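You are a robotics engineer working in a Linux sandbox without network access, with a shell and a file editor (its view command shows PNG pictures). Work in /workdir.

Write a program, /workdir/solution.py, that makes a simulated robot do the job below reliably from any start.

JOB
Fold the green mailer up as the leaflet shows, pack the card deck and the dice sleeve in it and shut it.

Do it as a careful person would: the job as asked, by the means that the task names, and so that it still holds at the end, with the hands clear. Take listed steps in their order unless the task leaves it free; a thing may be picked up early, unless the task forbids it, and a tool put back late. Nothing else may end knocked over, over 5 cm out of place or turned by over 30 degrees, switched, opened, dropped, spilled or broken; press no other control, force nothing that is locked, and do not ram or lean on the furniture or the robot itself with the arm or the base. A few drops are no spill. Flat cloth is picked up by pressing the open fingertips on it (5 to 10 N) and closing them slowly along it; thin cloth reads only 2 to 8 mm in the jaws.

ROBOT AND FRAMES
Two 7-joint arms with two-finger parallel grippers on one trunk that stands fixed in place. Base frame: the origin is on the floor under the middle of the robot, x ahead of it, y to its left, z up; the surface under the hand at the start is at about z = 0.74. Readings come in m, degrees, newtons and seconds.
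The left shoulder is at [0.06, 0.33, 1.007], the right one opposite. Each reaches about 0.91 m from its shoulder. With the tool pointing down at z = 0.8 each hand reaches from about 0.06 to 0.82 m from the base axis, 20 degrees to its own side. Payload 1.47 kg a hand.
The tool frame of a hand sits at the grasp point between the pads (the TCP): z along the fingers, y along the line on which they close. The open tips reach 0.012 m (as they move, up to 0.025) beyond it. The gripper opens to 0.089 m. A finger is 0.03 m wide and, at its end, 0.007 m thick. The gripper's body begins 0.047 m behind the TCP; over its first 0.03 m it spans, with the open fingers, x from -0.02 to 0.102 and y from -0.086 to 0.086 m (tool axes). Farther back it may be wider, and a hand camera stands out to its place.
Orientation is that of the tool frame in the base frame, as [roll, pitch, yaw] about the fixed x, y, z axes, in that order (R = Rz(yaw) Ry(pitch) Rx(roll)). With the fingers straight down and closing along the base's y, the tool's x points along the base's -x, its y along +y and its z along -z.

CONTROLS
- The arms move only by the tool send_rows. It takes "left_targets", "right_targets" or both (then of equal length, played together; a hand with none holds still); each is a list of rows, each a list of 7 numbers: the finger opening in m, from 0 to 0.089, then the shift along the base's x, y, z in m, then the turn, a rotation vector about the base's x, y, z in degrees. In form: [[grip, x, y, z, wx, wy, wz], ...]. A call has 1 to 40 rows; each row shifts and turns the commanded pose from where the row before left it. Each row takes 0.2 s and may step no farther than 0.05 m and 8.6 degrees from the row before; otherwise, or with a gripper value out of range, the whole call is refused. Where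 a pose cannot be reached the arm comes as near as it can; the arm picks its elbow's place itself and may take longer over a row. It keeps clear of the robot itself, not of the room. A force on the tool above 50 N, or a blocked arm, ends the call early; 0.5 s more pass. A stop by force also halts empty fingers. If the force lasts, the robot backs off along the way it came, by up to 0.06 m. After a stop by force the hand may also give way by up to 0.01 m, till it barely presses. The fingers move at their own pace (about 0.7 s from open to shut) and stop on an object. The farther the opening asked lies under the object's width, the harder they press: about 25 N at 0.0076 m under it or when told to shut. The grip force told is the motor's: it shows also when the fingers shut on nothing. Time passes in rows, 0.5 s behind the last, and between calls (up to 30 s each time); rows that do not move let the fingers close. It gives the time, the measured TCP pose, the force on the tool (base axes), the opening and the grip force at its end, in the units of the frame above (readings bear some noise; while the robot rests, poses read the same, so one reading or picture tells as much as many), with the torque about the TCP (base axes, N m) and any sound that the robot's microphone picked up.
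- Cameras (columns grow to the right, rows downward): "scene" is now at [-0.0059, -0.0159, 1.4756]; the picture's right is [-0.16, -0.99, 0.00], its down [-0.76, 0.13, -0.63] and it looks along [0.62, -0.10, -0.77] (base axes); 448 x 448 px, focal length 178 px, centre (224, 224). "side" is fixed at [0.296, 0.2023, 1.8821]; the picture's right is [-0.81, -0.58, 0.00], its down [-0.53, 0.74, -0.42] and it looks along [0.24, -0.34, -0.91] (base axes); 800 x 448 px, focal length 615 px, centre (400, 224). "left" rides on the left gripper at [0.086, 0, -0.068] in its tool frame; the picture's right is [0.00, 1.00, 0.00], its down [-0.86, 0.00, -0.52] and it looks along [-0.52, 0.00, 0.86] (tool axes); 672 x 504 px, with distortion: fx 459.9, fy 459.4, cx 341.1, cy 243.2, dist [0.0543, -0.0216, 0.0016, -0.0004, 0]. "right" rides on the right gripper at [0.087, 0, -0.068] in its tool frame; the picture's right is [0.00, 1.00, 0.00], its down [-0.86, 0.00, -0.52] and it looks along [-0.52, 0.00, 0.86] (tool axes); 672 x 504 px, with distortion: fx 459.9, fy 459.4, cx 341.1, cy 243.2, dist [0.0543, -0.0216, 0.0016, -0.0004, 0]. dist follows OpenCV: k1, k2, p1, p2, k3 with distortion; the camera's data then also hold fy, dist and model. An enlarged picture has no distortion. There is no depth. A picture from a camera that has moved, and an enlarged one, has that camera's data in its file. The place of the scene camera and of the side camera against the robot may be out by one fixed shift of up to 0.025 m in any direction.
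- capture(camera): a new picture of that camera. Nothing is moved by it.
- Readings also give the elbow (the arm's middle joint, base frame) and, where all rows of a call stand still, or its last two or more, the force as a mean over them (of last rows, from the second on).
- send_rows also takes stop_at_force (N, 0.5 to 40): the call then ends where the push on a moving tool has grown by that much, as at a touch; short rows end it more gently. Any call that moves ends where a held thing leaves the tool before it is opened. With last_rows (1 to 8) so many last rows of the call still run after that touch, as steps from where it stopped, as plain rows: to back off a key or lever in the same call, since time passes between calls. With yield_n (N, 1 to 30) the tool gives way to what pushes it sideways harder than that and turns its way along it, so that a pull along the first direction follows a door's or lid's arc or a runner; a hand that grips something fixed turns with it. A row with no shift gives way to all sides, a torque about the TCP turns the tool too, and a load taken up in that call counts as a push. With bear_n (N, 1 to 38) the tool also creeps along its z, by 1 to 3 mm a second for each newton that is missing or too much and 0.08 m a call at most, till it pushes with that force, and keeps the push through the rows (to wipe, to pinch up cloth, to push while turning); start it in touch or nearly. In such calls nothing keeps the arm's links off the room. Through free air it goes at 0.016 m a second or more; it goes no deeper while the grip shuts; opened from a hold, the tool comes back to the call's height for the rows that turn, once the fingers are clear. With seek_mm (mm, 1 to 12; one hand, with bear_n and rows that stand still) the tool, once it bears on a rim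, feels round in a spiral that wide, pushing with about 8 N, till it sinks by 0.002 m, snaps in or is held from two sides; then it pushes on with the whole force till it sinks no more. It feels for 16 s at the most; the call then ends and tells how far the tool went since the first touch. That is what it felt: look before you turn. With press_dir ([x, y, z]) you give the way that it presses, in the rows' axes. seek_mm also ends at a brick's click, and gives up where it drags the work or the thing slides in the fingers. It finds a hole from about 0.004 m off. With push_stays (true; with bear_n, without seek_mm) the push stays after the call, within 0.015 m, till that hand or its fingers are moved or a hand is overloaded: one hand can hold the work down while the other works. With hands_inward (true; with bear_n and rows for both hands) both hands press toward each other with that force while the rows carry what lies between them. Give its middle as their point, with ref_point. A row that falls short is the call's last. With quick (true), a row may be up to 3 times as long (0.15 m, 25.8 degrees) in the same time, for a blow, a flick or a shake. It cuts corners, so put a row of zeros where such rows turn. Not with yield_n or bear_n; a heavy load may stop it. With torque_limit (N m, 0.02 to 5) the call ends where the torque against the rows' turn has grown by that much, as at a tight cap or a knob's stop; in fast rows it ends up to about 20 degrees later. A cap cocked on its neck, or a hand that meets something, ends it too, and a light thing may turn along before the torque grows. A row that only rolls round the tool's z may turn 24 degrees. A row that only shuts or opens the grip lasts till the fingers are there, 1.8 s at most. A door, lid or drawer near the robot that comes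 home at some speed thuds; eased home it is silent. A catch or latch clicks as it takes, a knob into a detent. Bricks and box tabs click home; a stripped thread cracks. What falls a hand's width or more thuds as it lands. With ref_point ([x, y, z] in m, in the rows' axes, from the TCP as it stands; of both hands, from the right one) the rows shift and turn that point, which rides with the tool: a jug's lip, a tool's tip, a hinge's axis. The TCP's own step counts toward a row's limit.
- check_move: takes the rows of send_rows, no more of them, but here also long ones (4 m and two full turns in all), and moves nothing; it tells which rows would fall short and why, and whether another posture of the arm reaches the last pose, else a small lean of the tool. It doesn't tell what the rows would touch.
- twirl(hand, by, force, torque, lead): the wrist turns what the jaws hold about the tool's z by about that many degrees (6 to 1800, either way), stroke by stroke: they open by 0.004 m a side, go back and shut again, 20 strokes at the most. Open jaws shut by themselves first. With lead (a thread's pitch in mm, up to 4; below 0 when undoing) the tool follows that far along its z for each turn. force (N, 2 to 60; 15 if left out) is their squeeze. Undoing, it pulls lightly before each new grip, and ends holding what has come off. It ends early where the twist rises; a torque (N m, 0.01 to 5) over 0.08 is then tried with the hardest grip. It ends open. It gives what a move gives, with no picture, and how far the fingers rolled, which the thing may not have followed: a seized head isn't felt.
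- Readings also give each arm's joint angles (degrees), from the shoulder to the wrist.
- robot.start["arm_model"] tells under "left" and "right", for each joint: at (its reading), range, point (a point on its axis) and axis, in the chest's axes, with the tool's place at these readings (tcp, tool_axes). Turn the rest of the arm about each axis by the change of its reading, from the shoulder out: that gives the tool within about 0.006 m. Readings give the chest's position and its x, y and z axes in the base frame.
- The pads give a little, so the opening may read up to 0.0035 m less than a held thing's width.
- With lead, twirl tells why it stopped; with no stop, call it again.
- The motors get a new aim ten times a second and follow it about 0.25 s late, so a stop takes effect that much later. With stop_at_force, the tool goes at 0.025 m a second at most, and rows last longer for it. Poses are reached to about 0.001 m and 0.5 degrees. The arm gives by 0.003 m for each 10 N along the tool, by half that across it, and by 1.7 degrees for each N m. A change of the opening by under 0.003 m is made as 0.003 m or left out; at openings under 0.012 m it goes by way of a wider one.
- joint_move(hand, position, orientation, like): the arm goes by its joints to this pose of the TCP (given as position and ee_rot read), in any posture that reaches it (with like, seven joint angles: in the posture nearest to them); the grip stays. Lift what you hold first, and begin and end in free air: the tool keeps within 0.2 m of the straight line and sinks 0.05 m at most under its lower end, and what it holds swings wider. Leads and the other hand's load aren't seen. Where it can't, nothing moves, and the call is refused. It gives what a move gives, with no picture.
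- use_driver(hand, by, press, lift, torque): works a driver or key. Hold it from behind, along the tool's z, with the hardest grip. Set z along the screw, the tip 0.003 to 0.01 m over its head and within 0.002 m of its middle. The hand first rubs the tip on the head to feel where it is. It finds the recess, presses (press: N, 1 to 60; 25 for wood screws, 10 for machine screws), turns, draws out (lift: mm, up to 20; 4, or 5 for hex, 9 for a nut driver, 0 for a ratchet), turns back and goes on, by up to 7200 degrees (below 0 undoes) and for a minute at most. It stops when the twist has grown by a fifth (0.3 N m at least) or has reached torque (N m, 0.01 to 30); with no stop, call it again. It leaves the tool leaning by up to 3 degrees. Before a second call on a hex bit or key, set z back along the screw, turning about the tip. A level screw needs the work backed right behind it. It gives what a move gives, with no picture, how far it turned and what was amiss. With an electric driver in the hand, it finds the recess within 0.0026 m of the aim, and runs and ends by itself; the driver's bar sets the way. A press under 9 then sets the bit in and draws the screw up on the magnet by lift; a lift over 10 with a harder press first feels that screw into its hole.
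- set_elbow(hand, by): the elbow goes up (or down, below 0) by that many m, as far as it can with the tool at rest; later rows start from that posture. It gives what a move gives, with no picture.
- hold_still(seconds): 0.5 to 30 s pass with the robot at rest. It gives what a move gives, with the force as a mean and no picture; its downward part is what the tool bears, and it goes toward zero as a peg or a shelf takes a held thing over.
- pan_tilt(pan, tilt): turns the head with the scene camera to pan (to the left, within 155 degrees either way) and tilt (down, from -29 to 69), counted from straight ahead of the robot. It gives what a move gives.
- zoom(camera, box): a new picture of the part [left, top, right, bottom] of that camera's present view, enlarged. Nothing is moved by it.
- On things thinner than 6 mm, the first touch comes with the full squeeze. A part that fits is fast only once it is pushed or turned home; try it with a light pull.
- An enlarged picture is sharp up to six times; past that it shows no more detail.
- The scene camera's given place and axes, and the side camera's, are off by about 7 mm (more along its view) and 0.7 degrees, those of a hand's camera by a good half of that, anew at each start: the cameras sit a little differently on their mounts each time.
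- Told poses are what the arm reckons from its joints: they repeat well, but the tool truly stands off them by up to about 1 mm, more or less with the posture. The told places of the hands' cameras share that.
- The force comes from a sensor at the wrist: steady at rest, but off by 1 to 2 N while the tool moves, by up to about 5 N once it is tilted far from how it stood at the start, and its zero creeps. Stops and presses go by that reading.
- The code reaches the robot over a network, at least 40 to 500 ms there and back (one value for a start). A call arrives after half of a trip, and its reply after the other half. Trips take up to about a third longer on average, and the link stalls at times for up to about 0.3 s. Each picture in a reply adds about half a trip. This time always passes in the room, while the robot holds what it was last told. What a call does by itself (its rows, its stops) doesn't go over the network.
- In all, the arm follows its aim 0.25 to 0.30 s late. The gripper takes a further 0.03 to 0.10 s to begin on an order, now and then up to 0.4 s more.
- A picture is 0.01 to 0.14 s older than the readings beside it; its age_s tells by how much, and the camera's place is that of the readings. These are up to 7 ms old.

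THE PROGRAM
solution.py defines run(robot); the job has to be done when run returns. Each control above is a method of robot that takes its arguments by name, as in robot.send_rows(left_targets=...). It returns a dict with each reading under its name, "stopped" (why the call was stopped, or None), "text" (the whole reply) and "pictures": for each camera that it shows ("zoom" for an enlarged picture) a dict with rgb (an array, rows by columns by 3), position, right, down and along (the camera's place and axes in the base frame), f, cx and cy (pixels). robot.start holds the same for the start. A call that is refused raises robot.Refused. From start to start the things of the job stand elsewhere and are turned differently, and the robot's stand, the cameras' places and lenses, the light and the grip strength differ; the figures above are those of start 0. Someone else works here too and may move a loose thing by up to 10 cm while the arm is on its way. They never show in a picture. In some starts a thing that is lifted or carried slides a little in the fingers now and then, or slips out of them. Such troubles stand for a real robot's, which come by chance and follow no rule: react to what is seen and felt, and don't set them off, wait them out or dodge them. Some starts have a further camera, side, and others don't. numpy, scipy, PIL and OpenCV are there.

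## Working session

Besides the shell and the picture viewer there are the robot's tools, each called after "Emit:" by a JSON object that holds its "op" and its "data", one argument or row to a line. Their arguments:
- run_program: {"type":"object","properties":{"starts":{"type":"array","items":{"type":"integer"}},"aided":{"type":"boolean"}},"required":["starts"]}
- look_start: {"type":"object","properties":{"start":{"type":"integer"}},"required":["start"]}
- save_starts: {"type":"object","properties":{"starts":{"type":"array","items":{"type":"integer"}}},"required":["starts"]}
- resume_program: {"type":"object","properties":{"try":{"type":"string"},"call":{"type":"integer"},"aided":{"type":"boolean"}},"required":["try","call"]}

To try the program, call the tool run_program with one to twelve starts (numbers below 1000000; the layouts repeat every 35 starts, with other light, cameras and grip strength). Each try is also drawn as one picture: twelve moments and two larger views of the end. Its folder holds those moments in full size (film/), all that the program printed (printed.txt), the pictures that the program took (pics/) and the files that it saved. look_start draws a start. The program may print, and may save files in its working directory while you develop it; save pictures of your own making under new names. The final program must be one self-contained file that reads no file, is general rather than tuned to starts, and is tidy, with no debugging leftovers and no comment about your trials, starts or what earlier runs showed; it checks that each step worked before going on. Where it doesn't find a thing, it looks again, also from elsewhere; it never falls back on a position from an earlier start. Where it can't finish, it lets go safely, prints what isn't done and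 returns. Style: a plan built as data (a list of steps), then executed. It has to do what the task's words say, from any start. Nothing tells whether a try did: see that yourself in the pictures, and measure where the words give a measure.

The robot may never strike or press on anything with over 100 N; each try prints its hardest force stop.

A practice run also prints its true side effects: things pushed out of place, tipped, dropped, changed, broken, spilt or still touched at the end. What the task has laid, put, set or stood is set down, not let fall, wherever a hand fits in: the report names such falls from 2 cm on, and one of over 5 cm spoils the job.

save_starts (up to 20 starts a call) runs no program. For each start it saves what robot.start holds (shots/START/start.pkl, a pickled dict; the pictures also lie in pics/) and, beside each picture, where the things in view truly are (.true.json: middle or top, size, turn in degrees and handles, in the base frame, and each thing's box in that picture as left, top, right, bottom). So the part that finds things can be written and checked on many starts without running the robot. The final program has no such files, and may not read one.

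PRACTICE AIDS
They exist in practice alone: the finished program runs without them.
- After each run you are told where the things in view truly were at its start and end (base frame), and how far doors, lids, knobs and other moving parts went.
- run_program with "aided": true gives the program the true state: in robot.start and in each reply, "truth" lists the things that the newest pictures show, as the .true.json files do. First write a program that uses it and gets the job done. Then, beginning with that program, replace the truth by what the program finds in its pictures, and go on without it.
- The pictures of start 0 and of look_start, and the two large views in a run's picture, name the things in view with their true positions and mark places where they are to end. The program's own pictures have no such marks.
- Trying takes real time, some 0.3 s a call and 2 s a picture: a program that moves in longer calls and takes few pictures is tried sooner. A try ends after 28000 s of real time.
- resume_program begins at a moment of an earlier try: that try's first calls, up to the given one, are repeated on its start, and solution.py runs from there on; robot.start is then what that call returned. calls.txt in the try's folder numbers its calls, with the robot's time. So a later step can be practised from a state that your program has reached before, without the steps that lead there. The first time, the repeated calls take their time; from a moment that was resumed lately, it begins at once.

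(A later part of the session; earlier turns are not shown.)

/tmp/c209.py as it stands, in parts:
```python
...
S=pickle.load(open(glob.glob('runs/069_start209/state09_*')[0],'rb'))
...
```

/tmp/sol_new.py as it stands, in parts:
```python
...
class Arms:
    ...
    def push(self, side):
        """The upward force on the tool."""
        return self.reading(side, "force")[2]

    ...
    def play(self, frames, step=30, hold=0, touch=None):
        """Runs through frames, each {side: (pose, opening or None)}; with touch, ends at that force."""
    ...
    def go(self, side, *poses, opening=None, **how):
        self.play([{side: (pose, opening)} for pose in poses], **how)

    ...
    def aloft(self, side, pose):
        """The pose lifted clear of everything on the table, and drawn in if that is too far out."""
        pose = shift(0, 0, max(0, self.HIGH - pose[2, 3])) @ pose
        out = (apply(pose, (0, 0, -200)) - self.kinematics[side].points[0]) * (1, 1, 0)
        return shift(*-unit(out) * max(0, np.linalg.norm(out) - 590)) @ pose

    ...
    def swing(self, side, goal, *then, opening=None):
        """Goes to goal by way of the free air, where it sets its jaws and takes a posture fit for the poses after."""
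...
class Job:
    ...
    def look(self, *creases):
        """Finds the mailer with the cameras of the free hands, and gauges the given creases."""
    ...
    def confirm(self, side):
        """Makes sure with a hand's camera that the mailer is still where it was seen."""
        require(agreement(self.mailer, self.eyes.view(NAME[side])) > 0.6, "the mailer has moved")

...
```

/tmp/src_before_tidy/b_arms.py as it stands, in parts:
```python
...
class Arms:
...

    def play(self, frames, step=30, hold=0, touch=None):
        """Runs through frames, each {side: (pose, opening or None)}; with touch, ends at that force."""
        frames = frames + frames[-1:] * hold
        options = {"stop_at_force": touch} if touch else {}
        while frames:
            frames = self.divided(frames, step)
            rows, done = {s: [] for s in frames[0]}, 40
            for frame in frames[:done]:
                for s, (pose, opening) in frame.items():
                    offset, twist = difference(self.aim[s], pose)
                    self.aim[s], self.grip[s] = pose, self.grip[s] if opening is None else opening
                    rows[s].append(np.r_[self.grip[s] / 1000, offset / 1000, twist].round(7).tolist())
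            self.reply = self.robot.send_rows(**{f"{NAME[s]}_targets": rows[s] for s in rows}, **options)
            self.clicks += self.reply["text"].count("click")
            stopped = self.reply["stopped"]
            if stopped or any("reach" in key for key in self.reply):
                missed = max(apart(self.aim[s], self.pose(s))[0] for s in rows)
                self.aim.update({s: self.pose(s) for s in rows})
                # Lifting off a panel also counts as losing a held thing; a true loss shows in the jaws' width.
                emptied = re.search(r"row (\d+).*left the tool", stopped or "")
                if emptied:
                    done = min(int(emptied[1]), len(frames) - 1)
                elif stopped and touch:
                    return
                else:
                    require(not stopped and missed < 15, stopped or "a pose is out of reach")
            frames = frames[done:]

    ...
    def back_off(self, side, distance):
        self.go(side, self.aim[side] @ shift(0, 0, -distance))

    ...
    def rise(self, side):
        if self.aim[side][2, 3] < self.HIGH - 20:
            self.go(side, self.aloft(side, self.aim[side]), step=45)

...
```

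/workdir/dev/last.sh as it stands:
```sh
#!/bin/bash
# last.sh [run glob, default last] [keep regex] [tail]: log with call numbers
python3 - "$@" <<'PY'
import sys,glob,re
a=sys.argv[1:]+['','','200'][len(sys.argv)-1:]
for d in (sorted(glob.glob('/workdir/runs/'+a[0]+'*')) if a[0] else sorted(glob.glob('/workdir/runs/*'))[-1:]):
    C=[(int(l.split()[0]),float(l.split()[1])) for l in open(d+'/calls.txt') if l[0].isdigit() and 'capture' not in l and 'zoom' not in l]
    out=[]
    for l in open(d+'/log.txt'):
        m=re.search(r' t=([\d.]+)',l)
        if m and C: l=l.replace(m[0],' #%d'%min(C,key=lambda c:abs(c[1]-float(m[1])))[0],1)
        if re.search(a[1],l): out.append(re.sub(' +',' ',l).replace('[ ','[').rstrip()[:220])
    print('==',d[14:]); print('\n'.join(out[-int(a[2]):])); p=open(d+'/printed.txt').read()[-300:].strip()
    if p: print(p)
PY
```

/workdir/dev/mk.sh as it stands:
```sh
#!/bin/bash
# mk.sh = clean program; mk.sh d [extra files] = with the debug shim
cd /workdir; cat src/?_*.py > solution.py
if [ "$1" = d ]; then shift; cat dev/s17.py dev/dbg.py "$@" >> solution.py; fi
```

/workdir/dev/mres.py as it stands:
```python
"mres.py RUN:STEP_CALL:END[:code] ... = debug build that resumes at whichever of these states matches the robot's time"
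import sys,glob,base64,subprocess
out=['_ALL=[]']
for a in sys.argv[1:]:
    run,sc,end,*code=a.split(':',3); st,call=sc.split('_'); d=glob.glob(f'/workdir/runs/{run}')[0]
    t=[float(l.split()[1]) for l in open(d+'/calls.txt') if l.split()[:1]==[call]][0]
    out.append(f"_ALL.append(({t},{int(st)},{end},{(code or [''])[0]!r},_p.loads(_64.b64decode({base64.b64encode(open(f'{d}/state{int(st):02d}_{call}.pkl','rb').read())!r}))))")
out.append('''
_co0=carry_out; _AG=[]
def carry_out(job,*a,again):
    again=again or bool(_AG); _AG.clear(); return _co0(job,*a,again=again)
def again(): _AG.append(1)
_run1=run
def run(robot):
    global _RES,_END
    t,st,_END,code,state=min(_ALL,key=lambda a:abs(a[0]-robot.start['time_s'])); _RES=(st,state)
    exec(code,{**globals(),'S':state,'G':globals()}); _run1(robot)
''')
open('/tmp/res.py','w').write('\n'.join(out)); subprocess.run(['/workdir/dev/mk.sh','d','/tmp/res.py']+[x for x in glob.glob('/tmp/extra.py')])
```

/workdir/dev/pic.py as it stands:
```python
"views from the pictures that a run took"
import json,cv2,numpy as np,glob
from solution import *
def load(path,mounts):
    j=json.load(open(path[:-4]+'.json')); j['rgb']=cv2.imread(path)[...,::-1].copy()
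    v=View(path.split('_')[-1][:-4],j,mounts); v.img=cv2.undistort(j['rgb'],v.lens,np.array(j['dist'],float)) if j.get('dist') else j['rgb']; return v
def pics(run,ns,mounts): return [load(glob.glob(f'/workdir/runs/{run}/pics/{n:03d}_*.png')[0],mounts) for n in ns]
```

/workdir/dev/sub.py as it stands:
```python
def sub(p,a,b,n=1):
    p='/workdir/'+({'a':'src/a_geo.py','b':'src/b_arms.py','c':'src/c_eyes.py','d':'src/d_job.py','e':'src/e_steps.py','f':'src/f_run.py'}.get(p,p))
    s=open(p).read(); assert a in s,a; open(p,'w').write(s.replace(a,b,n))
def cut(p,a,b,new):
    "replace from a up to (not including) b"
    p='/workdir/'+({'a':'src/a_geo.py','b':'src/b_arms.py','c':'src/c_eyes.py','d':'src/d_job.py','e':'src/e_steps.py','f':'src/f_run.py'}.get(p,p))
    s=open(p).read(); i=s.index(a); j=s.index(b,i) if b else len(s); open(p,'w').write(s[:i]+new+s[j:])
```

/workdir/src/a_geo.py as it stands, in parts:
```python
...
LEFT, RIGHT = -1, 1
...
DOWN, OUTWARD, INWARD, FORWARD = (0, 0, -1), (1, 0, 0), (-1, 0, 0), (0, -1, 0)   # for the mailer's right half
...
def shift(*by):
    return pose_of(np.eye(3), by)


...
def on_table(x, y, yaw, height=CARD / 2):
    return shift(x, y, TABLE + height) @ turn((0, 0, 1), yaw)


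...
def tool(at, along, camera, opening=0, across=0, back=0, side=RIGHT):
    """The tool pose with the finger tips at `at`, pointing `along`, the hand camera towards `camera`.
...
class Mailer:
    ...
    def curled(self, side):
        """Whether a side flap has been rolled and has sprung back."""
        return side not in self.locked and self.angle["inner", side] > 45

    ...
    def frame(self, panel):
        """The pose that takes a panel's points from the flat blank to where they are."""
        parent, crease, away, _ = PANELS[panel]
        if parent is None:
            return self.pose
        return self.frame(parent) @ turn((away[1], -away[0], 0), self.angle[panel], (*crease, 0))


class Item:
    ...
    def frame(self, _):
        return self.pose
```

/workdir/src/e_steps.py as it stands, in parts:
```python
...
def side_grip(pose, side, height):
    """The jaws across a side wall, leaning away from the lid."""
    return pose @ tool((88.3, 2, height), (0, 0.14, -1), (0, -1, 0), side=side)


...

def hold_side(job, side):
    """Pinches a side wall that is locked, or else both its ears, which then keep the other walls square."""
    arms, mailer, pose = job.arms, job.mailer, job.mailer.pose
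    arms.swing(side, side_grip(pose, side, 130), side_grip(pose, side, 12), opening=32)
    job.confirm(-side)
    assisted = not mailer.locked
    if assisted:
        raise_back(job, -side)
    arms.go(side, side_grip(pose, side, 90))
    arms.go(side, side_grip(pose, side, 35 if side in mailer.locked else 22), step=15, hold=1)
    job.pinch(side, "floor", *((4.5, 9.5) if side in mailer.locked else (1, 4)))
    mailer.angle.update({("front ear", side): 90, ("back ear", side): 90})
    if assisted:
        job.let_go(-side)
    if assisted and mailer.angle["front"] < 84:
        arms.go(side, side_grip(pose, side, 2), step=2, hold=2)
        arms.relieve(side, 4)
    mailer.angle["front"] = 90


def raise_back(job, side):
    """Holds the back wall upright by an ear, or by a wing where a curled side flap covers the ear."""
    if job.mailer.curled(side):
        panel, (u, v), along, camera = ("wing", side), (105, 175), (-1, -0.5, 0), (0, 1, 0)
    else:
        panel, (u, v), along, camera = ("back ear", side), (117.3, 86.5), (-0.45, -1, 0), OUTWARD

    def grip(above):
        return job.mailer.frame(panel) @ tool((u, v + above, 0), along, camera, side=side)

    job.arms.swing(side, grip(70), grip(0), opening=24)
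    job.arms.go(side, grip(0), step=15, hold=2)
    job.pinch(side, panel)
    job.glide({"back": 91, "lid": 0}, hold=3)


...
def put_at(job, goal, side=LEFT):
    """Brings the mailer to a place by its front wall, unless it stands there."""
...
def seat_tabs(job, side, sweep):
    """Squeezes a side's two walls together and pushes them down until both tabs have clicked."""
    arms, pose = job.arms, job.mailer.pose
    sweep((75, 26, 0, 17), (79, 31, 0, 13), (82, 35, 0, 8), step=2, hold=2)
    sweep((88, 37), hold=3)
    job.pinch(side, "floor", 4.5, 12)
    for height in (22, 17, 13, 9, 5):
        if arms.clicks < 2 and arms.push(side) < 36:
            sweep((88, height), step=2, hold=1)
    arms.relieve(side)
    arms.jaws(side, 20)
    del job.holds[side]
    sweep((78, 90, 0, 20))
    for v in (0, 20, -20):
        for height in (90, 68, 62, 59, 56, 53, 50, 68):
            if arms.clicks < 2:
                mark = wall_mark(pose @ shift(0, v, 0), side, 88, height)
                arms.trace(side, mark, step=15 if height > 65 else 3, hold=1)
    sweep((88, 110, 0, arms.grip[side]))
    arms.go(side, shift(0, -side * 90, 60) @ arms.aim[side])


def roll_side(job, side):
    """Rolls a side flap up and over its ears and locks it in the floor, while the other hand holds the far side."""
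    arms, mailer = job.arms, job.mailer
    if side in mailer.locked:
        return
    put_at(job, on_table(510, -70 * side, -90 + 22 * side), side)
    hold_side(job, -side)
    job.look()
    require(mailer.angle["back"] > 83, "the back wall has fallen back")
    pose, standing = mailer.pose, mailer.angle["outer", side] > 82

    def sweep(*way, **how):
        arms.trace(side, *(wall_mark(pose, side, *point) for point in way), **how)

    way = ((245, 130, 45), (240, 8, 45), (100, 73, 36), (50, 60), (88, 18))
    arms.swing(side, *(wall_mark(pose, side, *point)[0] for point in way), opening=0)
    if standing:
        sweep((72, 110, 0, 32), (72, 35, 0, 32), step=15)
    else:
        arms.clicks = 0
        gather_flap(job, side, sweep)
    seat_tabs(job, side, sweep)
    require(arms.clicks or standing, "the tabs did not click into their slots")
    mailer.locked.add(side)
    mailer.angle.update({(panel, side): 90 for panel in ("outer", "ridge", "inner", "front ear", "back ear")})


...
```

```bash
cd /workdir && awk '$1>=335 && $1<=420' runs/068_start205/calls.txt | awk '{printf "%s:%s:%s ", $1,$2,substr($4,1,4)} END{print ""}'; echo; awk '$1>=270 && $1<=335' runs/068_start205/calls.txt | awk '{printf "%s:%s:%s ", $1,$2,substr($4,1,4)} END{print ""}'; dev/last.sh 067 'seat_tabs' 30 | cut -c1-170 | head -120
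```

```text
335:736.4:capt 336:737.6:send 337:739.4:send 338:740.9:send 339:742.4:send 340:743.9:send 341:744.1:capt 342:746.4:send 343:748.5:join 344:750.2:send 345:751.5:send 346:754.6:send 347:755.9:send 348:757.2:send 349:761.3:send 350:764.2:send 351:767.0:send 352:768.9:send 353:772.2:send 354:774.5:send 355:776.0:send 356:777.3:send 357:779.6:send 358:781.3:send 359:782.8:send 360:785.3:send 361:786.9:send 362:788.2:send 363:790.7:send 364:792.2:send 365:793.5:send 366:794.8:send 367:796.1:send 368:797.5:send 369:799.0:send 370:800.3:send 371:801.6:send 372:802.9:send 373:804.2:send 374:805.4:send 375:806.5:send 376:807.6:send 377:808.6:send 378:809.8:send 379:811.1:send 380:812.2:send 381:813.7:send 382:815.0:send 383:816.7:send 384:821.8:join 385:823.4:send 386:826.6:join 387:827.9:join 388:829.9:send 389:830.0:capt 390:832.2:join 391:834.9:send 392:835.1:capt 393:837.9:send 394:843.4:join 395:844.9:send 396:845.1:capt 397:846.3:send 398:848.0:send 399:849.5:send 400:851.0:send 401:852.8:send 402:852.9:capt 403:855.2:send 404:857.3:join 405:859.0:send 406:863.1:send 407:866.2:send 408:868.5:send 409:869.8:send 410:872.4:send 411:873.9:send 412:875.2:send 413:877.3:send 414:879.6:send 415:880.9:send 416:881.8:send 417:883.3:send 418:884.9:send 419:886.3:send 420:888.0:send 

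270:618.5:join 271:620.5:send 272:620.6:capt 273:623.0:send 274:625.1:join 275:626.8:send 276:628.1:send 277:631.4:send 278:632.7:send 279:634.0:send 280:638.1:send 281:641.1:send 282:643.8:send 283:645.7:send 284:649.0:send 285:651.3:send 286:652.8:send 287:654.1:send 288:655.9:send 289:658.1:send 290:659.6:send 291:662.2:send 292:663.1:send 293:664.6:send 294:665.9:send 295:668.4:send 296:670.3:send 297:671.8:send 298:673.0:send 299:674.0:send 300:675.6:send 301:677.1:send 302:678.5:send 303:680.2:send 304:685.6:join 305:687.3:send 306:687.5:capt 307:689.1:send 308:691.4:join 309:693.3:send 310:693.5:capt 311:696.2:send 312:698.0:join 313:699.7:send 314:699.9:capt 315:702.1:send 316:703.6:send 317:705.1:send 318:706.6:send 319:707.5:send 320:708.6:send 321:712.3:send 322:714.2:send 323:715.3:send 324:716.8:send 325:718.1:send 326:720.0:send 327:721.4:join 328:723.5:send 329:723.6:capt 330:725.8:join 331:725.9:capt 332:729.1:send 333:734.6:join 334:736.2:send 335:736.4:capt 
== 067_start30
seat_tabs<roll_side:1118 #290 |r e=0,-1,-1 F=1,-2,-2 g=9.2 dbox=0,-1,5,-0 rR=75 iR=100 fr=87
seat_tabs<roll_side:1118 #291 |r e=0,0,-1 F=0,-1,-3 g=7.6 dbox=0,-2,6,-0 rR=74 iR=105 fr=87
pinch:683<seat_tabs<roll_side:1118 #292 |r e=0,0,-1 F=0,-2,-3 g=7.6 dbox=0,-2,6,-0 rR=74 iR=105 fr=87
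seat_tabs<roll_side:1118 #293 |r e=1,0,4 F=-2,-1,7 g=7.2 dbox=0,0,0,1 rR=74 iR=105 fr=87
seat_tabs<roll_side:1118 #294 |r e=3,0,5 F=-3,0,10 g=6.4 dbox=0,0,0,1 iR=104 rR=76 fr=87
seat_tabs<roll_side:1118 #295 |r e=3,0,9 F=-5,-2,16 g=6.4 dbox=1,0,0,1 iR=104 rR=77 fr=87
seat_tabs<roll_side:1118 #296 |r e=3,1,12 F=-8,-3,25 g=6.4 dbox=1,0,0,1 iR=102 rR=79 fr=87
seat_tabs<roll_side:1118 #297 |r e=3,1,15 F=-10,-4,32 g=6.8 dbox=1,0,0,1 fr=87 !! heard: click, click
relieve:376<seat_tabs<roll_side:1118 #298 |r e=-1,0,0 F=-1,-1,1 g=6.8 dbox=0,0,0,1 fr=87
seat_tabs<roll_side:1118 #299 |r e=0,0,-1 F=0,0,0 g=19.6 dbox=0,-1,1,-0
seat_tabs<roll_side:1118 #300 |r e=0,-1,0 F=0,0,0 g=19.6 dbox=0,-1,1,-0 fr=87
seat_tabs<roll_side:1118 #301 |r e=-1,1,-1 F=0,0,0 g=19.6 dbox=0,-1,1,-0 fr=87
seat_tabs<roll_side:1118 #302 |r e=0,1,0 F=0,0,0 g=19.6 dbox=0,-1,1,-0 fr=87
seat_tabs<roll_side:1118 #363 |l e=0,0,0 F=0,1,0 g=7.2 dbox=-1,-1,2,-1 rL=86 iL=94
seat_tabs<roll_side:1118 #364 |l e=0,-1,-1 F=-1,-1,0 g=6.8 dbox=-0,-1,2,-1 rL=87 iL=93
pinch:683<seat_tabs<roll_side:1118 #365 |l e=0,-1,-1 F=-1,-2,0 g=6.8 dbox=-0,-1,2,-1 rL=87 iL=93
seat_tabs<roll_side:1118 #366 |l e=1,-1,10 F=-10,0,21 g=6.8 dbox=-0,-1,0,-1 !! heard: click, click
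relieve:376<seat_tabs<roll_side:1118 #367 |l e=0,0,0 F=-2,0,0 g=6.8 dbox=-0,-2,0,-1
seat_tabs<roll_side:1118 #368 |l e=0,0,0 F=0,0,0 g=19.6 dbox=-1,-1,0,-1
seat_tabs<roll_side:1118 #369 |l e=0,0,0 F=0,0,0 g=19.6 dbox=-1,-1,0,-1
seat_tabs<roll_side:1118 #370 |l e=0,0,-1 F=0,0,0 g=19.6 dbox=-1,-1,0,-1
seat_tabs<roll_side:1118 #371 |l e=0,0,0 F=0,0,0 g=19.6 dbox=-1,-1,0,-1
== 067_start32
seat_tabs<roll_side:1118 #330 |r e=0,0,0 F=0,0,-3 g=11.5 dbox=1,-1,5,0 rR=79 iR=94 fr=87
seat_tabs<roll_side:1118 #331 |r e=0,0,-1 F=0,0,-5 g=6.7 dbox=1,-1,6,0 rR=74 iR=107 fr=87
pinch:683<seat_tabs<roll_side:1118 #332 |r e=0,0,-1 F=0,0,-5 g=6.7 dbox=2,-1,6,0 rR=74 iR=107 fr=87
seat_tabs<roll_side:1118 #333 |r e=1,1,5 F=-2,0,8 g=6.5 dbox=1,1,0,0 rR=75 iR=105 fr=87
seat_tabs<roll_side:1118 #334 |r e=2,0,10 F=-7,0,19 g=6.5 dbox=2,1,0,0 rR=76 iR=104 fr=87
seat_tabs<roll_side:1118 #335 |r e=2,0,14 F=-10,-1,27 g=6.5 dbox=2,1,0,1 rR=78 iR=103 fr=87
seat_tabs<roll_side:1118 #336 |r e=3,1,17 F=-12,-2,32 g=6.7 dbox=3,1,0,1 fr=87 !! heard: click, click
relieve:376<seat_tabs<roll_side:1118 #337 |r e=0,0,0 F=-2,0,0 g=6.7 dbox=2,1,1,1 fr=87
seat_tabs<roll_side:1118 #338 |r e=1,0,0 F=0,0,0 g=19.5 dbox=1,1,0,0 fr=87
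seat_tabs<roll_side:1118 #339 |r e=1,0,1 F=0,0,0 g=19.5 dbox=1,1,1,0 fr=87
seat_tabs<roll_side:1118 #340 |r e=0,0,0 F=0,0,0 g=19.5 dbox=1,1,1,0 fr=87
seat_tabs<roll_side:1118 #341 |r e=0,1,0 F=0,0,0 g=19.5 dbox=0,1,1,0 fr=87
seat_tabs<roll_side:1118 #401 |l e=0,1,0 F=1,2,-3 g=11.5 dbox=1,1,5,-0 rL=80 iL=93
seat_tabs<roll_side:1118 #402 |l e=0,1,-1 F=1,2,-5 g=6.5 dbox=1,1,5,-0 rL=74 iL=106
pinch:683<seat_tabs<roll_side:1118 #403 |l e=0,1,-1 F=1,2,-5 g=6.5 dbox=1,1,5,-0 rL=74 iL=106
seat_tabs<roll_side:1118 #404 |l e=1,0,6 F=-3,2,11 g=6.5 dbox=1,-1,0,-0 rL=75 iL=105
seat_tabs<roll_side:1118 #405 |l e=1,0,10 F=-5,3,19 g=6.5 dbox=1,-1,0,-0 rL=75 iL=105
seat_tabs<roll_side:1118 #406 |l e=2,0,14 F=-10,4,28 g=6.5 dbox=2,-1,0,-1 rL=78 iL=103
seat_tabs<roll_side:1118 #407 |l e=3,0,17 F=-11,4,32 g=6.5 dbox=2,-1,0,-1 !! heard: click, click
relieve:376<seat_tabs<roll_side:1118 #408 |l e=-1,0,0 F=-2,2,1 g=6.5 dbox=1,-1,0,-0
seat_tabs<roll_side:1118 #409 |l e=0,0,0 F=0,0,-1 g=20.5 dbox=0,0,0,-0
seat_tabs<roll_side:1118 #410 |l e=-1,0,0 F=0,0,0 g=20.5 dbox=0,0,0,-0
seat_tabs<roll_side:1118 #411 |l e=0,0,0 F=0,0,0 g=20.5 dbox=0,0,0,-0
seat_tabs<roll_side:1118 #412 |l e=0,0,0 F=0,0,0 g=20.5 dbox=0,0,0,-0
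== 067_start34
seat_tabs<roll_side:1118 #301 |r e=0,-1,0 F=0,-1,-2 g=9.2 dbox=0,-1,5,-0 rR=75 iR=102 fr=87
seat_tabs<roll_side:1118 #302 |r e=0,0,-2 F=-1,-1,-5 g=6.8 dbox=0,-2,6,-0 rR=74 iR=106 fr=87
pinch:683<seat_tabs<roll_side:1118 #303 |r e=0,0,-1 F=-1,0,-5 g=6.8 dbox=1,-2,6,-0 rR=74 iR=106 fr=87
seat_tabs<roll_side:1118 #304 |r e=1,0,5 F=-3,0,6 g=6.4 dbox=0,-0,0,1 rR=75 iR=105 fr=87
seat_tabs<roll_side:1118 #305 |r e=1,0,9 F=-8,0,19 g=6.8 dbox=1,-0,0,1 rR=76 iR=104 fr=87
seat_tabs<roll_side:1118 #306 |r e=2,0,13 F=-10,-1,26 g=6.8 dbox=1,-0,0,1 rR=78 iR=102 fr=87
seat_tabs<roll_side:1118 #307 |r e=2,0,16 F=-13,-2,32 g=6.8 dbox=1,-0,0,1 fr=87 !! heard: click, click
relieve:376<seat_tabs<roll_side:1118 #308 |r e=-1,0,0 F=-3,1,0 g=6.8 dbox=0,-1,1,1 fr=87
seat_tabs<roll_side:1118 #309 |r e=-1,0,0 F=0,0,0 g=19.6 dbox=-1,-0,0,-0 fr=87
seat_tabs<roll_side:1118 #310 |r e=-1,0,0 F=0,0,0 g=19.6 dbox=-1,-0,0,-0 fr=87
seat_tabs<roll_side:1118 #311 |r e=-1,0,0 F=0,0,1 g=19.6 dbox=-1,-0,0,-0 fr=87
seat_tabs<roll_side:1118 #312 |r e=0,0,1 F=0,0,0 g=19.6 dbox=-1,-0,0,-0 fr=87
seat_tabs<roll_side:1118 #372 |l e=0,0,0 F=0,1,-3 g=11.6 dbox=-1,2,5,-0 rL=80
seat_tabs<roll_side:1118 #373 |l e=0,0,-1 F=0,1,-4 g=6.8 dbox=-1,2,6,-0 rL=74 iL=106
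pinch:683<seat_tabs<roll_side:1118 #374 |l e=0,0,-1 F=0,1,-5 g=6.8 dbox=-1,2,6,-0 rL=74 iL=106
seat_tabs<roll_side:1118 #375 |l e=0,0,5 F=-2,0,7 g=6.4 dbox=-1,-0,0,-0 rL=76 iL=105
seat_tabs<roll_side:1118 #376 |l e=1,0,10 F=-8,1,18 g=6.8 dbox=-1,-0,0,-0 rL=79 iL=102
seat_tabs<roll_side:1118 #377 |l e=1,0,13 F=-8,1,23 g=6.8 dbox=-1,-0,0,-0 !! heard: click, click
relieve:376<seat_tabs<roll_side:1118 #378 |l e=-1,0,0 F=-1,0,0 g=6.8 dbox=-2,-0,0,-0
seat_tabs<roll_side:1118 #379 |l e=-1,0,0 F=0,0,0 g=19.6 dbox=-2,1,0,-0
seat_tabs<roll_side:1118 #380 |l e=-1,-1,1 F=0,-1,0 g=19.6 dbox=-2,1,0,-0
seat_tabs<roll_side:1118 #381 |l e=0,1,0 F=0,0,0 g=19.6 dbox=-2,1,0,-0
seat_tabs<roll_side:1118 #382 |l e=-1,0,0 F=0,0,0 g=19.6 dbox=-2,1,0,-0
== 067_start4
seat_tabs<roll_side:1118 #300 |r e=0,0,-1 F=0,0,-2 g=6.5 dbox=0,0,4,-0 rR=75 iR=105 fr=87
seat_tabs<roll_side:1118 #301 |r e=0,-1,0 F=0,3,0 g=6.5 dbox=-1,-1,1,-0 rR=84 iR=96 fr=87
pinch:683<seat_tabs<roll_side:1118 #302 |r e=0,-1,0 F=0,3,0 g=6.5 dbox=-1,-1,1,-0 rR=84 iR=96 fr=87
seat_tabs<roll_side:1118 #303 |r e=1,0,14 F=-11,0,28 g=6.7 dbox=0,0,0,-0 fr=87 !! heard: click, click
relieve:376<seat_tabs<roll_side:1118 #304 |r e=0,0,0 F=-1,2,1 g=6.7 dbox=0,-1,0,-0 fr=87
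seat_tabs<roll_side:1118 #305 |r e=0,0,0 F=1,1,0 g=19.7 dbox=-1,0,0,-0 fr=87
seat_tabs<roll_side:1118 #306 |r e=-1,0,1 F=1,1,0 g=19.7 dbox=-1,0,0,-0 fr=87
seat_tabs<roll_side:1118 #307 |r e=1,-1,0 F=0,1,0 g=19.7 dbox=-1,0,0,-0 fr=87
seat_tabs<roll_side:1118 #308 |r e=0,0,0 F=0,1,0 g=19.7 dbox=-1,0,0,-0 fr=87
seat_tabs<roll_side:1118 #368 |l e=0,1,0 F=0,1,-2 g=6.7 dbox=-0,-0,4,-0 rL=74 iL=106
seat_tabs<roll_side:1118 #369 |l e=0,0,0 F=0,-1,0 g=6.5 dbox=-1,-0,1,-0 rL=85 iL=95
pinch:683<seat_tabs<roll_side:1118 #370 |l e=0,0,0 F=1,-1,0 g=6.5 dbox=-1,-0,1,-0 rL=85 iL=95
seat_tabs<roll_side:1118 #371 |l e=1,0,14 F=-10,2,27 g=6.7 dbox=-0,-0,0,-0 !! heard: click, click
relieve:376<seat_tabs<roll_side:1118 #372 |l e=0,0,1 F=-1,-1,0 g=6.7 dbox=-0,-0,0,-0
seat_tabs<roll_side:1118 #373 |l e=0,0,1 F=0,0,0 g=19.7 dbox=-0,-0,0,-0
seat_tabs<roll_side:1118 #374 |l e=0,1,0 F=0,0,0 g=19.7 dbox=-0,-0,0,-0
seat_tabs<roll_side:1118 #375 |l e=0,0,1 F=0,0,0 g=19.7 dbox=-0,-0,0,-0
seat_tabs<roll_side:1118 #376 |l e=0,0,0 F=0,0,0 g=19.7 dbox=-0,-0,0,-0
== 067_start67
seat_tabs<roll_side:1118 #330 |r e=-1,0,0 F=0,0,-1 g=8.8 dbox=1,1,0,0 rR=84 iR=95
seat_tabs<roll_side:1118 #331 |r e=0,1,0 F=-1,0,-1 g=6.8 dbox=1,1,1,0 rR=86 iR=95
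pinch:683<seat_tabs<roll_side:1118 #332 |r e=0,0,0 F=-2,1,-1 g=6.8 dbox=1,1,1,0 rR=86 iR=95
seat_tabs<roll_side:1118 #333 |r e=1,0,13 F=-10,0,24 g=6.8 dbox=2,1,0,0 !! heard: click, click
relieve:376<seat_tabs<roll_side:1118 #334 |r e=-1,0,0 F=-1,0,0 g=6.8 dbox=1,1,0,0
seat_tabs<roll_side:1118 #335 |r e=0,0,0 F=0,0,-1 g=19.5 dbox=1,1,0,0
seat_tabs<roll_side:1118 #336 |r e=-1,-1,0 F=0,-1,-1 g=19.5 dbox=1,1,0,0
seat_tabs<roll_side:1118 #337 |r e=-1,0,1 F=0,0,-1 g=19.5 dbox=1,1,0,0
seat_tabs<roll_side:1118 #338 |r e=0,0,1 F=0,0,-1 g=19.5 dbox=1,1,0,0
seat_tabs<roll_side:1118 #399 |l e=0,1,0 F=0,1,0 g=7.5 dbox=0,-2,0,0 rL=85 iL=94
seat_tabs<roll_side:1118 #400 |l e=0,0,0 F=0,0,0 g=6.5 dbox=1,-2,1,0 rL=86 iL=94
pinch:683<seat_tabs<roll_side:1118 #401 |l e=0,0,0 F=0,0,0 g=6.5 dbox=1,-2,1,0 rL=86 iL=94
seat_tabs<roll_side:1118 #402 |l e=2,0,13 F=-11,3,27 g=6.8 dbox=2,-2,0,0 !! heard: click, click
relieve:376<seat_tabs<roll_side:1118 #403 |l e=0,0,0 F=-2,0,0 g=6.8 dbox=1,-2,0,0
seat_tabs<roll_side:1118 #404 |l e=0,0,0 F=0,0,0 g=19.5 dbox=0,-2,0,0
seat_tabs<roll_side:1118 #405 |l e=-1,0,0 F=0,0,0 g=19.5 dbox=0,-2,0,0
seat_tabs<roll_side:1118 #406 |l e=-1,0,-1 F=0,0,0 g=19.5 dbox=0,-2,0,0
seat_tabs<roll_side:1118 #407 |l e=-1,0,0 F=0,0,-1 g=19.5 dbox=0,-2,0,0
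== 067_start9
seat_tabs<roll_side:1118 #315 |r e=0,-1,0 F=0,1,-4 g=10.0 dbox=1,0,5,-0 rR=76 iR=98 fr=87
seat_tabs<roll_side:1118 #316 |r e=0,0,-1 F=0,1,-6 g=6.7 dbox=1,0,6,-0 rR=74 iR=107 fr=87
pinch:683<seat_tabs<roll_side:1118 #317 |r e=0,0,-1 F=0,1,-5 g=6.7 dbox=1,0,6,-0 rR=74 iR=107 fr=87
seat_tabs<roll_side:1118 #318 |r e=1,0,5 F=-5,2,8 g=6.5 dbox=1,1,0,1 rR=75 iR=106 fr=87
seat_tabs<roll_side:1118 #319 |r e=2,0,10 F=-8,0,17 g=6.5 dbox=1,1,0,1 rR=76 iR=104 fr=87
seat_tabs<roll_side:1118 #320 |r e=2,0,13 F=-10,-1,23 g=6.7 dbox=2,1,1,1 fr=87 !! heard: click, click
relieve:376<seat_tabs<roll_side:1118 #321 |r e=0,0,0 F=-2,1,0 g=6.7 dbox=1,1,0,1 fr=87
seat_tabs<roll_side:1118 #322 |r e=0,0,0 F=0,1,0 g=19.7 dbox=-0,1,0,-0 fr=87
seat_tabs<roll_side:1118 #323 |r e=1,0,0 F=0,1,0 g=19.7 dbox=-0,1,0,-0 fr=87
```

```bash
cd /workdir && cat > /tmp/ed.py <<'EOF'
from sub import *
cut('e','def hold_side(job, side):','    arms.go(side, side_grip(pose, side, 90))','''def hold_side(job, side):
    """Pinches a side wall that is locked, or else both its ears, which then keep the other walls square."""
    arms, mailer = job.arms, job.mailer
    assisted = not mailer.locked
    if assisted:
        raise_back(job, -side)
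    job.look()
    pose = mailer.pose
    arms.swing(side, side_grip(pose, side, 130), side_grip(pose, side, 12), opening=32)
    if not assisted:
        job.confirm(-side)
''')
cut('e','def raise_back(job, side):','    job.arms.go(side, grip(0), step=15, hold=2)','''def raise_back(job, side):
    """Holds the back wall upright by an ear, or by a wing where a curled side flap covers the ear."""
    if job.mailer.curled(side):
        panel, spot, along, camera, way_in = ("wing", side), (110, 170, 0), (-1, -0.2, 0), (0, 1, 0), (45, 9, 0)
    else:
        panel, spot, along, camera, way_in = ("back ear", side), (117.3, 86.5, 0), (-0.45, -1, 0), OUTWARD, (0, 70, 0)
    before, grip = (job.mailer.frame(panel) @ tool(at, along, camera, side=side) for at in (np.add(spot, way_in), spot))
    job.arms.swing(side, before, grip, opening=24)
    job.confirm(-side)
''')
sub('e','    job.arms.go(side, grip(0), step=15, hold=2)','    job.arms.go(side, grip, step=15, hold=2)')
sub('e','''            if arms.clicks < 2:
                mark''','''            if arms.clicks < 2 and (height > 65 or arms.push(side) < 30):
                mark''')
sub('e','''    put_at(job, on_table(510, -70 * side, -90 + 22 * side), side)
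''','''    twist = 10 if mailer.curled(side) else 22   # a wing is within reach only while the mailer stands nearly square
    put_at(job, on_table(510, -70 * side, -90 + twist * side), side)
''')
sub('b','def play(self, frames, step=30, hold=0, touch=None):','def play(self, frames, step=30, hold=0, touch=None, slack=15):')
sub('b','missed < 15,','missed < slack,')
sub('b','''        self.go(side, self.aim[side] @ shift(0, 0, -distance))''','''        """Draws a hand back along its fingers, as far as the arm can follow."""
        self.go(side, self.aim[side] @ shift(0, 0, -distance), slack=math.inf)''')
sub('b','self.go(side, self.aloft(side, self.aim[side]), step=45)','self.go(side, self.aloft(side, self.aim[side]), step=45, slack=80)')
EOF
dev/py /tmp/ed.py; sed -n '/^def hold_side/,/^def carry/p' src/e_steps.py; awk 'length>120' src/*.py
```

```text
def hold_side(job, side):
    """Pinches a side wall that is locked, or else both its ears, which then keep the other walls square."""
    arms, mailer = job.arms, job.mailer
    assisted = not mailer.locked
    if assisted:
        raise_back(job, -side)
    job.look()
    pose = mailer.pose
    arms.swing(side, side_grip(pose, side, 130), side_grip(pose, side, 12), opening=32)
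    if not assisted:
        job.confirm(-side)
    arms.go(side, side_grip(pose, side, 90))
    arms.go(side, side_grip(pose, side, 35 if side in mailer.locked else 22), step=15, hold=1)
    job.pinch(side, "floor", *((4.5, 9.5) if side in mailer.locked else (1, 4)))
    mailer.angle.update({("front ear", side): 90, ("back ear", side): 90})
    if assisted:
        job.let_go(-side)
    if assisted and mailer.angle["front"] < 84:
        arms.go(side, side_grip(pose, side, 2), step=2, hold=2)
        arms.relieve(side, 4)
    mailer.angle["front"] = 90


def raise_back(job, side):
    """Holds the back wall upright by an ear, or by a wing where a curled side flap covers the ear."""
    if job.mailer.curled(side):
        panel, spot, along, camera, way_in = ("wing", side), (110, 170, 0), (-1, -0.2, 0), (0, 1, 0), (45, 9, 0)
    else:
        panel, spot, along, camera, way_in = ("back ear", side), (117.3, 86.5, 0), (-0.45, -1, 0), OUTWARD, (0, 70, 0)
    before, grip = (job.mailer.frame(panel) @ tool(at, along, camera, side=side) for at in (np.add(spot, way_in), spot))
    job.arms.swing(side, before, grip, opening=24)
    job.confirm(-side)
    job.arms.go(side, grip, step=15, hold=2)
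    job.pinch(side, panel)
    job.glide({"back": 91, "lid": 0}, hold=3)


def carry(job, side, goal):
```

```bash
cd /workdir; dev/mk.sh d; python3 dev/dry.py 330 566,-63,123 520,300,20 520,-300,20 | cut -c1-200 | tail -20; echo ---; for b in 60 66 77; do cat > /tmp/xc.py <<EOF
_rs0=roll_side
def roll_side(job,side):
    if side==RIGHT: job.mailer.angle.update({('outer',side):40,('inner',side):90,'back':$b})
    else: job.mailer.angle.update({('outer',side):40,('inner',side):90})
    _rs0(job,side)
_END=11
EOF
dev/mk.sh d /tmp/xc.py; echo back $b; PAN=1 python3 dev/dry.py 330 474,-71,-90 520,300,20 520,-300,20 | grep -E 'roll|raise|hold_side|!!|not' | cut -c1-200 | tail -20; done
```

```text
---
back 60
carry:881<put_at<roll_side<roll_side:1690 r:knu/fr=2
relieve:378<carry<put_at<roll_side<roll_side:1690 r:knu/fr=2
gather_flap:1074<roll_side<roll_side:1690 r:ink/iR=2
gather_flap:1074<roll_side<roll_side:1690 r:knu/iR=0 r:ink/iR=-1
gather_flap:1074<roll_side<roll_side:1690 r:knu/iR=-1 r:ink/iR=-1
gather_flap:1074<roll_side<roll_side:1690 r:ink/iR=-1 r:knu/iR=-1
gather_flap:1074<roll_side<roll_side:1690 r:ink/iR=-1 r:knu/iR=-0 r:out/iR=1
seat_tabs:1081<roll_side<roll_side:1690 r:ink/iR=-1 r:knu/iR=-1 r:out/iR=0
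seat_tabs:1082<roll_side<roll_side:1690 r:ink/iR=-1 r:knu/iR=-0
relieve:378<seat_tabs<roll_side<roll_side:1690 r:ink/iR=-1 r:knu/iR=-0
gather_flap:1074<roll_side<roll_side:1690 l:ink/iL=2
gather_flap:1074<roll_side<roll_side:1690 l:ink/iL=-1 l:knu/iL=0
gather_flap:1074<roll_side<roll_side:1690 l:ink/iL=-1 l:knu/iL=-1
gather_flap:1074<roll_side<roll_side:1690 l:knu/iL=-1 l:ink/iL=-1
gather_flap:1074<roll_side<roll_side:1690 l:knu/iL=-0 l:out/iL=1 l:ink/iL=-1
seat_tabs:1081<roll_side<roll_side:1690 l:knu/iL=-1 l:out/iL=0 l:ink/iL=-1
seat_tabs:1082<roll_side<roll_side:1690 l:knu/iL=-0 l:ink/iL=-1
relieve:378<seat_tabs<roll_side<roll_side:1690 l:knu/iL=-0 l:ink/iL=-1
back 66
carry:881<put_at<roll_side<roll_side:1690 r:knu/fr=2
relieve:378<carry<put_at<roll_side<roll_side:1690 r:knu/fr=2
gather_flap:1074<roll_side<roll_side:1690 r:ink/iR=2
gather_flap:1074<roll_side<roll_side:1690 r:ink/iR=-1 r:knu/iR=0
gather_flap:1074<roll_side<roll_side:1690 r:ink/iR=-1 r:knu/iR=-1
gather_flap:1074<roll_side<roll_side:1690 r:ink/iR=-1 r:knu/iR=-1
gather_flap:1074<roll_side<roll_side:1690 r:out/iR=1 r:ink/iR=-1 r:knu/iR=-0
seat_tabs:1081<roll_side<roll_side:1690 r:out/iR=0 r:ink/iR=-1 r:knu/iR=-1
seat_tabs:1082<roll_side<roll_side:1690 r:ink/iR=-1 r:knu/iR=-0
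relieve:378<seat_tabs<roll_side<roll_side:1690 r:ink/iR=-1 r:knu/iR=-0
gather_flap:1074<roll_side<roll_side:1690 l:ink/iL=2
gather_flap:1074<roll_side<roll_side:1690 l:knu/iL=0 l:ink/iL=-1
gather_flap:1074<roll_side<roll_side:1690 l:knu/iL=-1 l:ink/iL=-1
gather_flap:1074<roll_side<roll_side:1690 l:knu/iL=-1 l:ink/iL=-1
gather_flap:1074<roll_side<roll_side:1690 l:knu/iL=-0 l:ink/iL=-1 l:out/iL=1
seat_tabs:1081<roll_side<roll_side:1690 l:knu/iL=-1 l:ink/iL=-1 l:out/iL=0
seat_tabs:1082<roll_side<roll_side:1690 l:knu/iL=-0 l:ink/iL=-1
relieve:378<seat_tabs<roll_side<roll_side:1690 l:knu/iL=-0 l:ink/iL=-1
back 77
carry:881<put_at<roll_side<roll_side:1690 r:knu/fr=2
relieve:378<carry<put_at<roll_side<roll_side:1690 r:knu/fr=2
gather_flap:1074<roll_side<roll_side:1690 r:ink/iR=2
gather_flap:1074<roll_side<roll_side:1690 r:knu/iR=0 r:ink/iR=-1
gather_flap:1074<roll_side<roll_side:1690 r:knu/iR=-1 r:ink/iR=-1
gather_flap:1074<roll_side<roll_side:1690 r:ink/iR=-1 r:knu/iR=-1
gather_flap:1074<roll_side<roll_side:1690 r:ink/iR=-1 r:knu/iR=-0 r:out/iR=1
seat_tabs:1081<roll_side<roll_side:1690 r:ink/iR=-1 r:knu/iR=-1 r:out/iR=0
seat_tabs:1082<roll_side<roll_side:1690 r:ink/iR=-1 r:knu/iR=-0
relieve:378<seat_tabs<roll_side<roll_side:1690 r:ink/iR=-1 r:knu/iR=-0
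gather_flap:1074<roll_side<roll_side:1690 l:ink/iL=2
gather_flap:1074<roll_side<roll_side:1690 l:knu/iL=0 l:ink/iL=-1
gather_flap:1074<roll_side<roll_side:1690 l:knu/iL=-1 l:ink/iL=-1
gather_flap:1074<roll_side<roll_side:1690 l:knu/iL=-1 l:ink/iL=-1
gather_flap:1074<roll_side<roll_side:1690 l:out/iL=1 l:knu/iL=-0 l:ink/iL=-1
seat_tabs:1081<roll_side<roll_side:1690 l:out/iL=0 l:knu/iL=-1 l:ink/iL=-1
seat_tabs:1082<roll_side<roll_side:1690 l:knu/iL=-0 l:ink/iL=-1
relieve:378<seat_tabs<roll_side<roll_side:1690 l:knu/iL=-0 l:ink/iL=-1
```

```bash
cd /workdir && ls runs/068_start209/*.pkl runs/070*/state* runs/071*/state* 2>/dev/null; awk '$1>=325' runs/068_start209/calls.txt | awk '{printf "%s:%s:%s ", $1,$2,substr($4,1,4)} END{print ""}'; cat /tmp/c209.py
```

```text
runs/068_start209/state09_307.pkl
runs/070_start209/state09_307.pkl
runs/070_start209/state09_348.pkl
325:722.8:send 326:724.2:send 327:725.5:send 328:727.1:send 329:728.5:send 330:730.4:send 331:735.5:join 332:738.1:send 333:741.5:join 334:743.6:join 335:746.4:send 336:746.9:capt 337:748.6:join 338:750.5:send 339:750.8:capt 340:756.4:send 341:762.0:join 342:763.6:send 343:763.9:capt 344:765.9:send 345:770.3:join 346:772.3:send 347:773.5:send 348:774.5:send 349:775.7:send 350:776.7:send 351:778.0:send 352:779.0:send 353:780.2:send 354:781.2:send 355:782.5:send 356:783.5:send 
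from pic import *
import pickle,glob
np.set_printoptions(precision=1,suppress=True,linewidth=200)
R='068_start209'; M={}; m=Mailer(on_table(405,5,-91))
V=pics(R,(138,142),M); locate_mailer(m,V,around(m.pose,130,10))
V=pics(R,(146,148,150,154,156,158),M); print(fit(m,V,learn=True),m.pose[:2,3])
def show(n): print(n,m.pose[:2,3],round(yaw_of(m.pose),1),{k:round(float(v)) for k,v in m.angle.items() if abs(v)>2})
m.pose=on_table(480,0,-90); m.angle.update(front=88,back=75)
E_=lambda s:[("front ear",s),("back ear",s)]
for ns,upd,cr in(((239,243),{},['back']),((270,275),{e:87 for e in E_(1)}|{'back':64},E_(1)),((302,306),{e:87 for e in E_(-1)}|{'back':64},E_(-1)),((326,328),'mv',[]),((352,),{'back':91,'lid':0,'front':90,('front ear',-1):90,('back ear',-1):90},[])):
    if upd=='mv': m.pose=on_table(510,-70,-68)
    else: m.angle.update(upd)
    V=pics(R,ns,M); print(locate_mailer(m,V,around(m.pose,130,10),cr),[round(agreement(m,v),2) for v in V],end=' '); show(ns)
S=pickle.load(open(glob.glob('runs/069_start209/state09_*')[0],'rb'))
S['things']['mailer'].update(pose=m.pose,angle=dict(m.angle)); S['eyes']['mounts']=M; S['aim']=None; S['holds']={-1:'floor'}; S['grip']={-1:0,1:89}; S['call']=307; S['A']={}
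pickle.dump(S,open('runs/068_start209/state09_307.pkl','wb'))
V=pics(R,(383,386),M); print(locate_mailer(m,V,around(m.pose,130,10),[('outer',1)]),end=' '); show('retry')
```

```bash
cd /workdir && cat >> /tmp/c209.py <<'EOF'
S['things']['mailer'].update(pose=m.pose,angle=dict(m.angle)); S['holds']={}; S['grip']={-1:32,1:24}; S['call']=346
pickle.dump(S,open('runs/068_start209/state09_346.pkl','wb'))
EOF
dev/mk.sh; dev/py /tmp/c209.py | tail -2; python3 dev/mres.py '068_start209:9_346:11:again()'; tail -3 solution.py | cut -c1-100
```

```text
True [np.float64(0.98)] (352,) [514.3 -62.3] -67.9 {'front': 90, 'back': 91, ('front ear', -1): 90, ('back ear', -1): 90, ('front ear', 1): 90, ('back ear', 1): 92}
True retry [514.2 -62.2] -69.5 {'front': 84, 'back': 66, ('front ear', -1): 90, ('back ear', -1): 90, ('front ear', 1): 90, ('back ear', 1): 92, ('outer', 1): 58, ('inner', 1): 58}
    global _RES,_END
    t,st,_END,code,state=min(_ALL,key=lambda a:abs(a[0]-robot.start['time_s'])); _RES=(st,state)
    exec(code,{**globals(),'S':state,'G':globals()}); _run1(robot)
```

Emit:
{"op": "resume_program", "data": {
  "try": "068_start209",
  "call": 346,
  "aided": true
}}

```text
start 209: the program ran to its end; ended at 1077 s after 163 calls; force stops 0; side effects: none; picture: runs/072_start209/film.png
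truly, at the start (base frame, m): green mailer middle [0.464, -0.162, 0.741], turned -106.0 degrees; card deck middle [0.508, 0.196, 0.749], turned -178.0 degrees; green mailer inside top [0.468, -0.163, 0.742], turned -106.0 degrees; dice sleeve middle [0.627, -0.363, 0.752], turned -30.0 degrees; green mailer right inner wall middle [0.411, -0.343, 0.741], turned to 0.0 degrees (shut 90.0, open 0.0); green mailer right wall top middle [0.42, -0.311, 0.741], turned to 0.0 degrees (shut 90.0, open 0.0); green mailer right outer wall middle [0.43, -0.279, 0.741], turned to -0.0 degrees (shut 90.0, open 0.0); green mailer right back ear middle [0.512, -0.293, 0.741], turned to 0.0 degrees (shut 90.0, open 0.0); green mailer right front ear middle [0.353, -0.246, 0.741], turned to -0.0 degrees (shut 90.0, open 0.0); green mailer right lid wing middle [0.596, -0.311, 0.741], turned to -0.0 degrees (shut 90.0, open 0.0); green mailer back wall middle [0.545, -0.186, 0.741], turned to -0.0 degrees (shut 90.0, open 0.0); green mailer front wall middle [0.383, -0.138, 0.741], turned to 0.0 degrees (shut 90.0, open 0.0); green mailer left front ear middle [0.416, -0.031, 0.741], turned to -0.0 degrees (shut 90.0, open 0.0); green mailer left inner wall middle [0.516, 0.019, 0.741], turned to -0.0 degrees (shut 90.0, open 0.0); green mailer left wall top middle [0.507, -0.013, 0.741], turned to -0.0 degrees (shut 90.0, open 0.0); green mailer left outer wall middle [0.498, -0.045, 0.741], turned to -0.0 degrees (shut 90.0, open 0.0)
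truly, at the end (base frame, m): green mailer middle [0.511, 0.071, 0.741], turned -112.0 degrees; card deck middle [0.47, 0.41, 0.749], turned -177.0 degrees; green mailer inside top [0.515, 0.069, 0.742], turned -112.0 degrees; dice sleeve middle [0.462, -0.448, 0.751], turned -31.0 degrees; green mailer right lid wing middle [0.522, -0.048, 0.856], turned to -0.5 degrees (shut 90.0, open 0.0); green mailer tuck flap middle [0.561, 0.051, 0.936], turned to -0.0 degrees (shut 90.0, open 0.0); green mailer left lid wing middle [0.6, 0.149, 0.856], turned to 1.1 degrees (shut 90.0, open 0.0); green mailer right wall top middle [0.478, -0.012, 0.803], turned to 90.2 degrees (shut 90.0, open 0.0); green mailer left wall top middle [0.545, 0.153, 0.803], turned to 88.0 degrees (shut 90.0, open 0.0); green mailer lid middle [0.561, 0.05, 0.855], turned to 1.2 degrees (shut 90.0, open 0.0); green mailer right back ear middle [0.506, -0.023, 0.771], turned to 89.5 degrees (shut 90.0, open 0.0); green mailer left front ear middle [0.516, 0.164, 0.771], turned to 89.5 degrees (shut 90.0, open 0.0); green mailer right outer wall middle [0.477, -0.014, 0.772], turned to 89.6 degrees (shut 90.0, open 0.0); green mailer left outer wall middle [0.545, 0.155, 0.772], turned to 89.6 degrees (shut 90.0, open 0.0); green mailer right inner wall middle [0.479, -0.01, 0.773], turned to 90.2 degrees (shut 90.0, open 0.0); green mailer left inner wall middle [0.544, 0.151, 0.773], turned to 92.4 degrees (shut 90.0, open 0.0)
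truly, parts that move: green mailer right inner wall turns from 90 (shut) to 0 (open) degrees: 0 at the start, 0 to 106.4 on the way, 90.2 at the end; green mailer right wall top turns from 90 (shut) to 0 (open) degrees: 0 at the start, 0 to 94.9 on the way, 90.2 at the end; green mailer right outer wall turns from 90 (shut) to 0 (open) degrees: -0 at the start, -0 to 90.4 on the way, 89.6 at the end; green mailer right back ear turns from 90 (shut) to 0 (open) degrees: 0 at the start, 0 to 90.9 on the way, 89.5 at the end; green mailer right front ear turns from 90 (shut) to 0 (open) degrees: -0 at the start, -0 to 96.5 on the way, 89.5 at the end; green mailer right lid wing turns from 90 (shut) to 0 (open) degrees: -0 at the start, -0.7 to 0.2 on the way, -0.5 at the end; green mailer back wall turns from 90 (shut) to 0 (open) degrees: -0 at the start, -0 to 89.2 on the way, 89.2 at the end; green mailer front wall turns from 90 (shut) to 0 (open) degrees: 0 at the start, 0 to 89.1 on the way, 89.1 at the end
```

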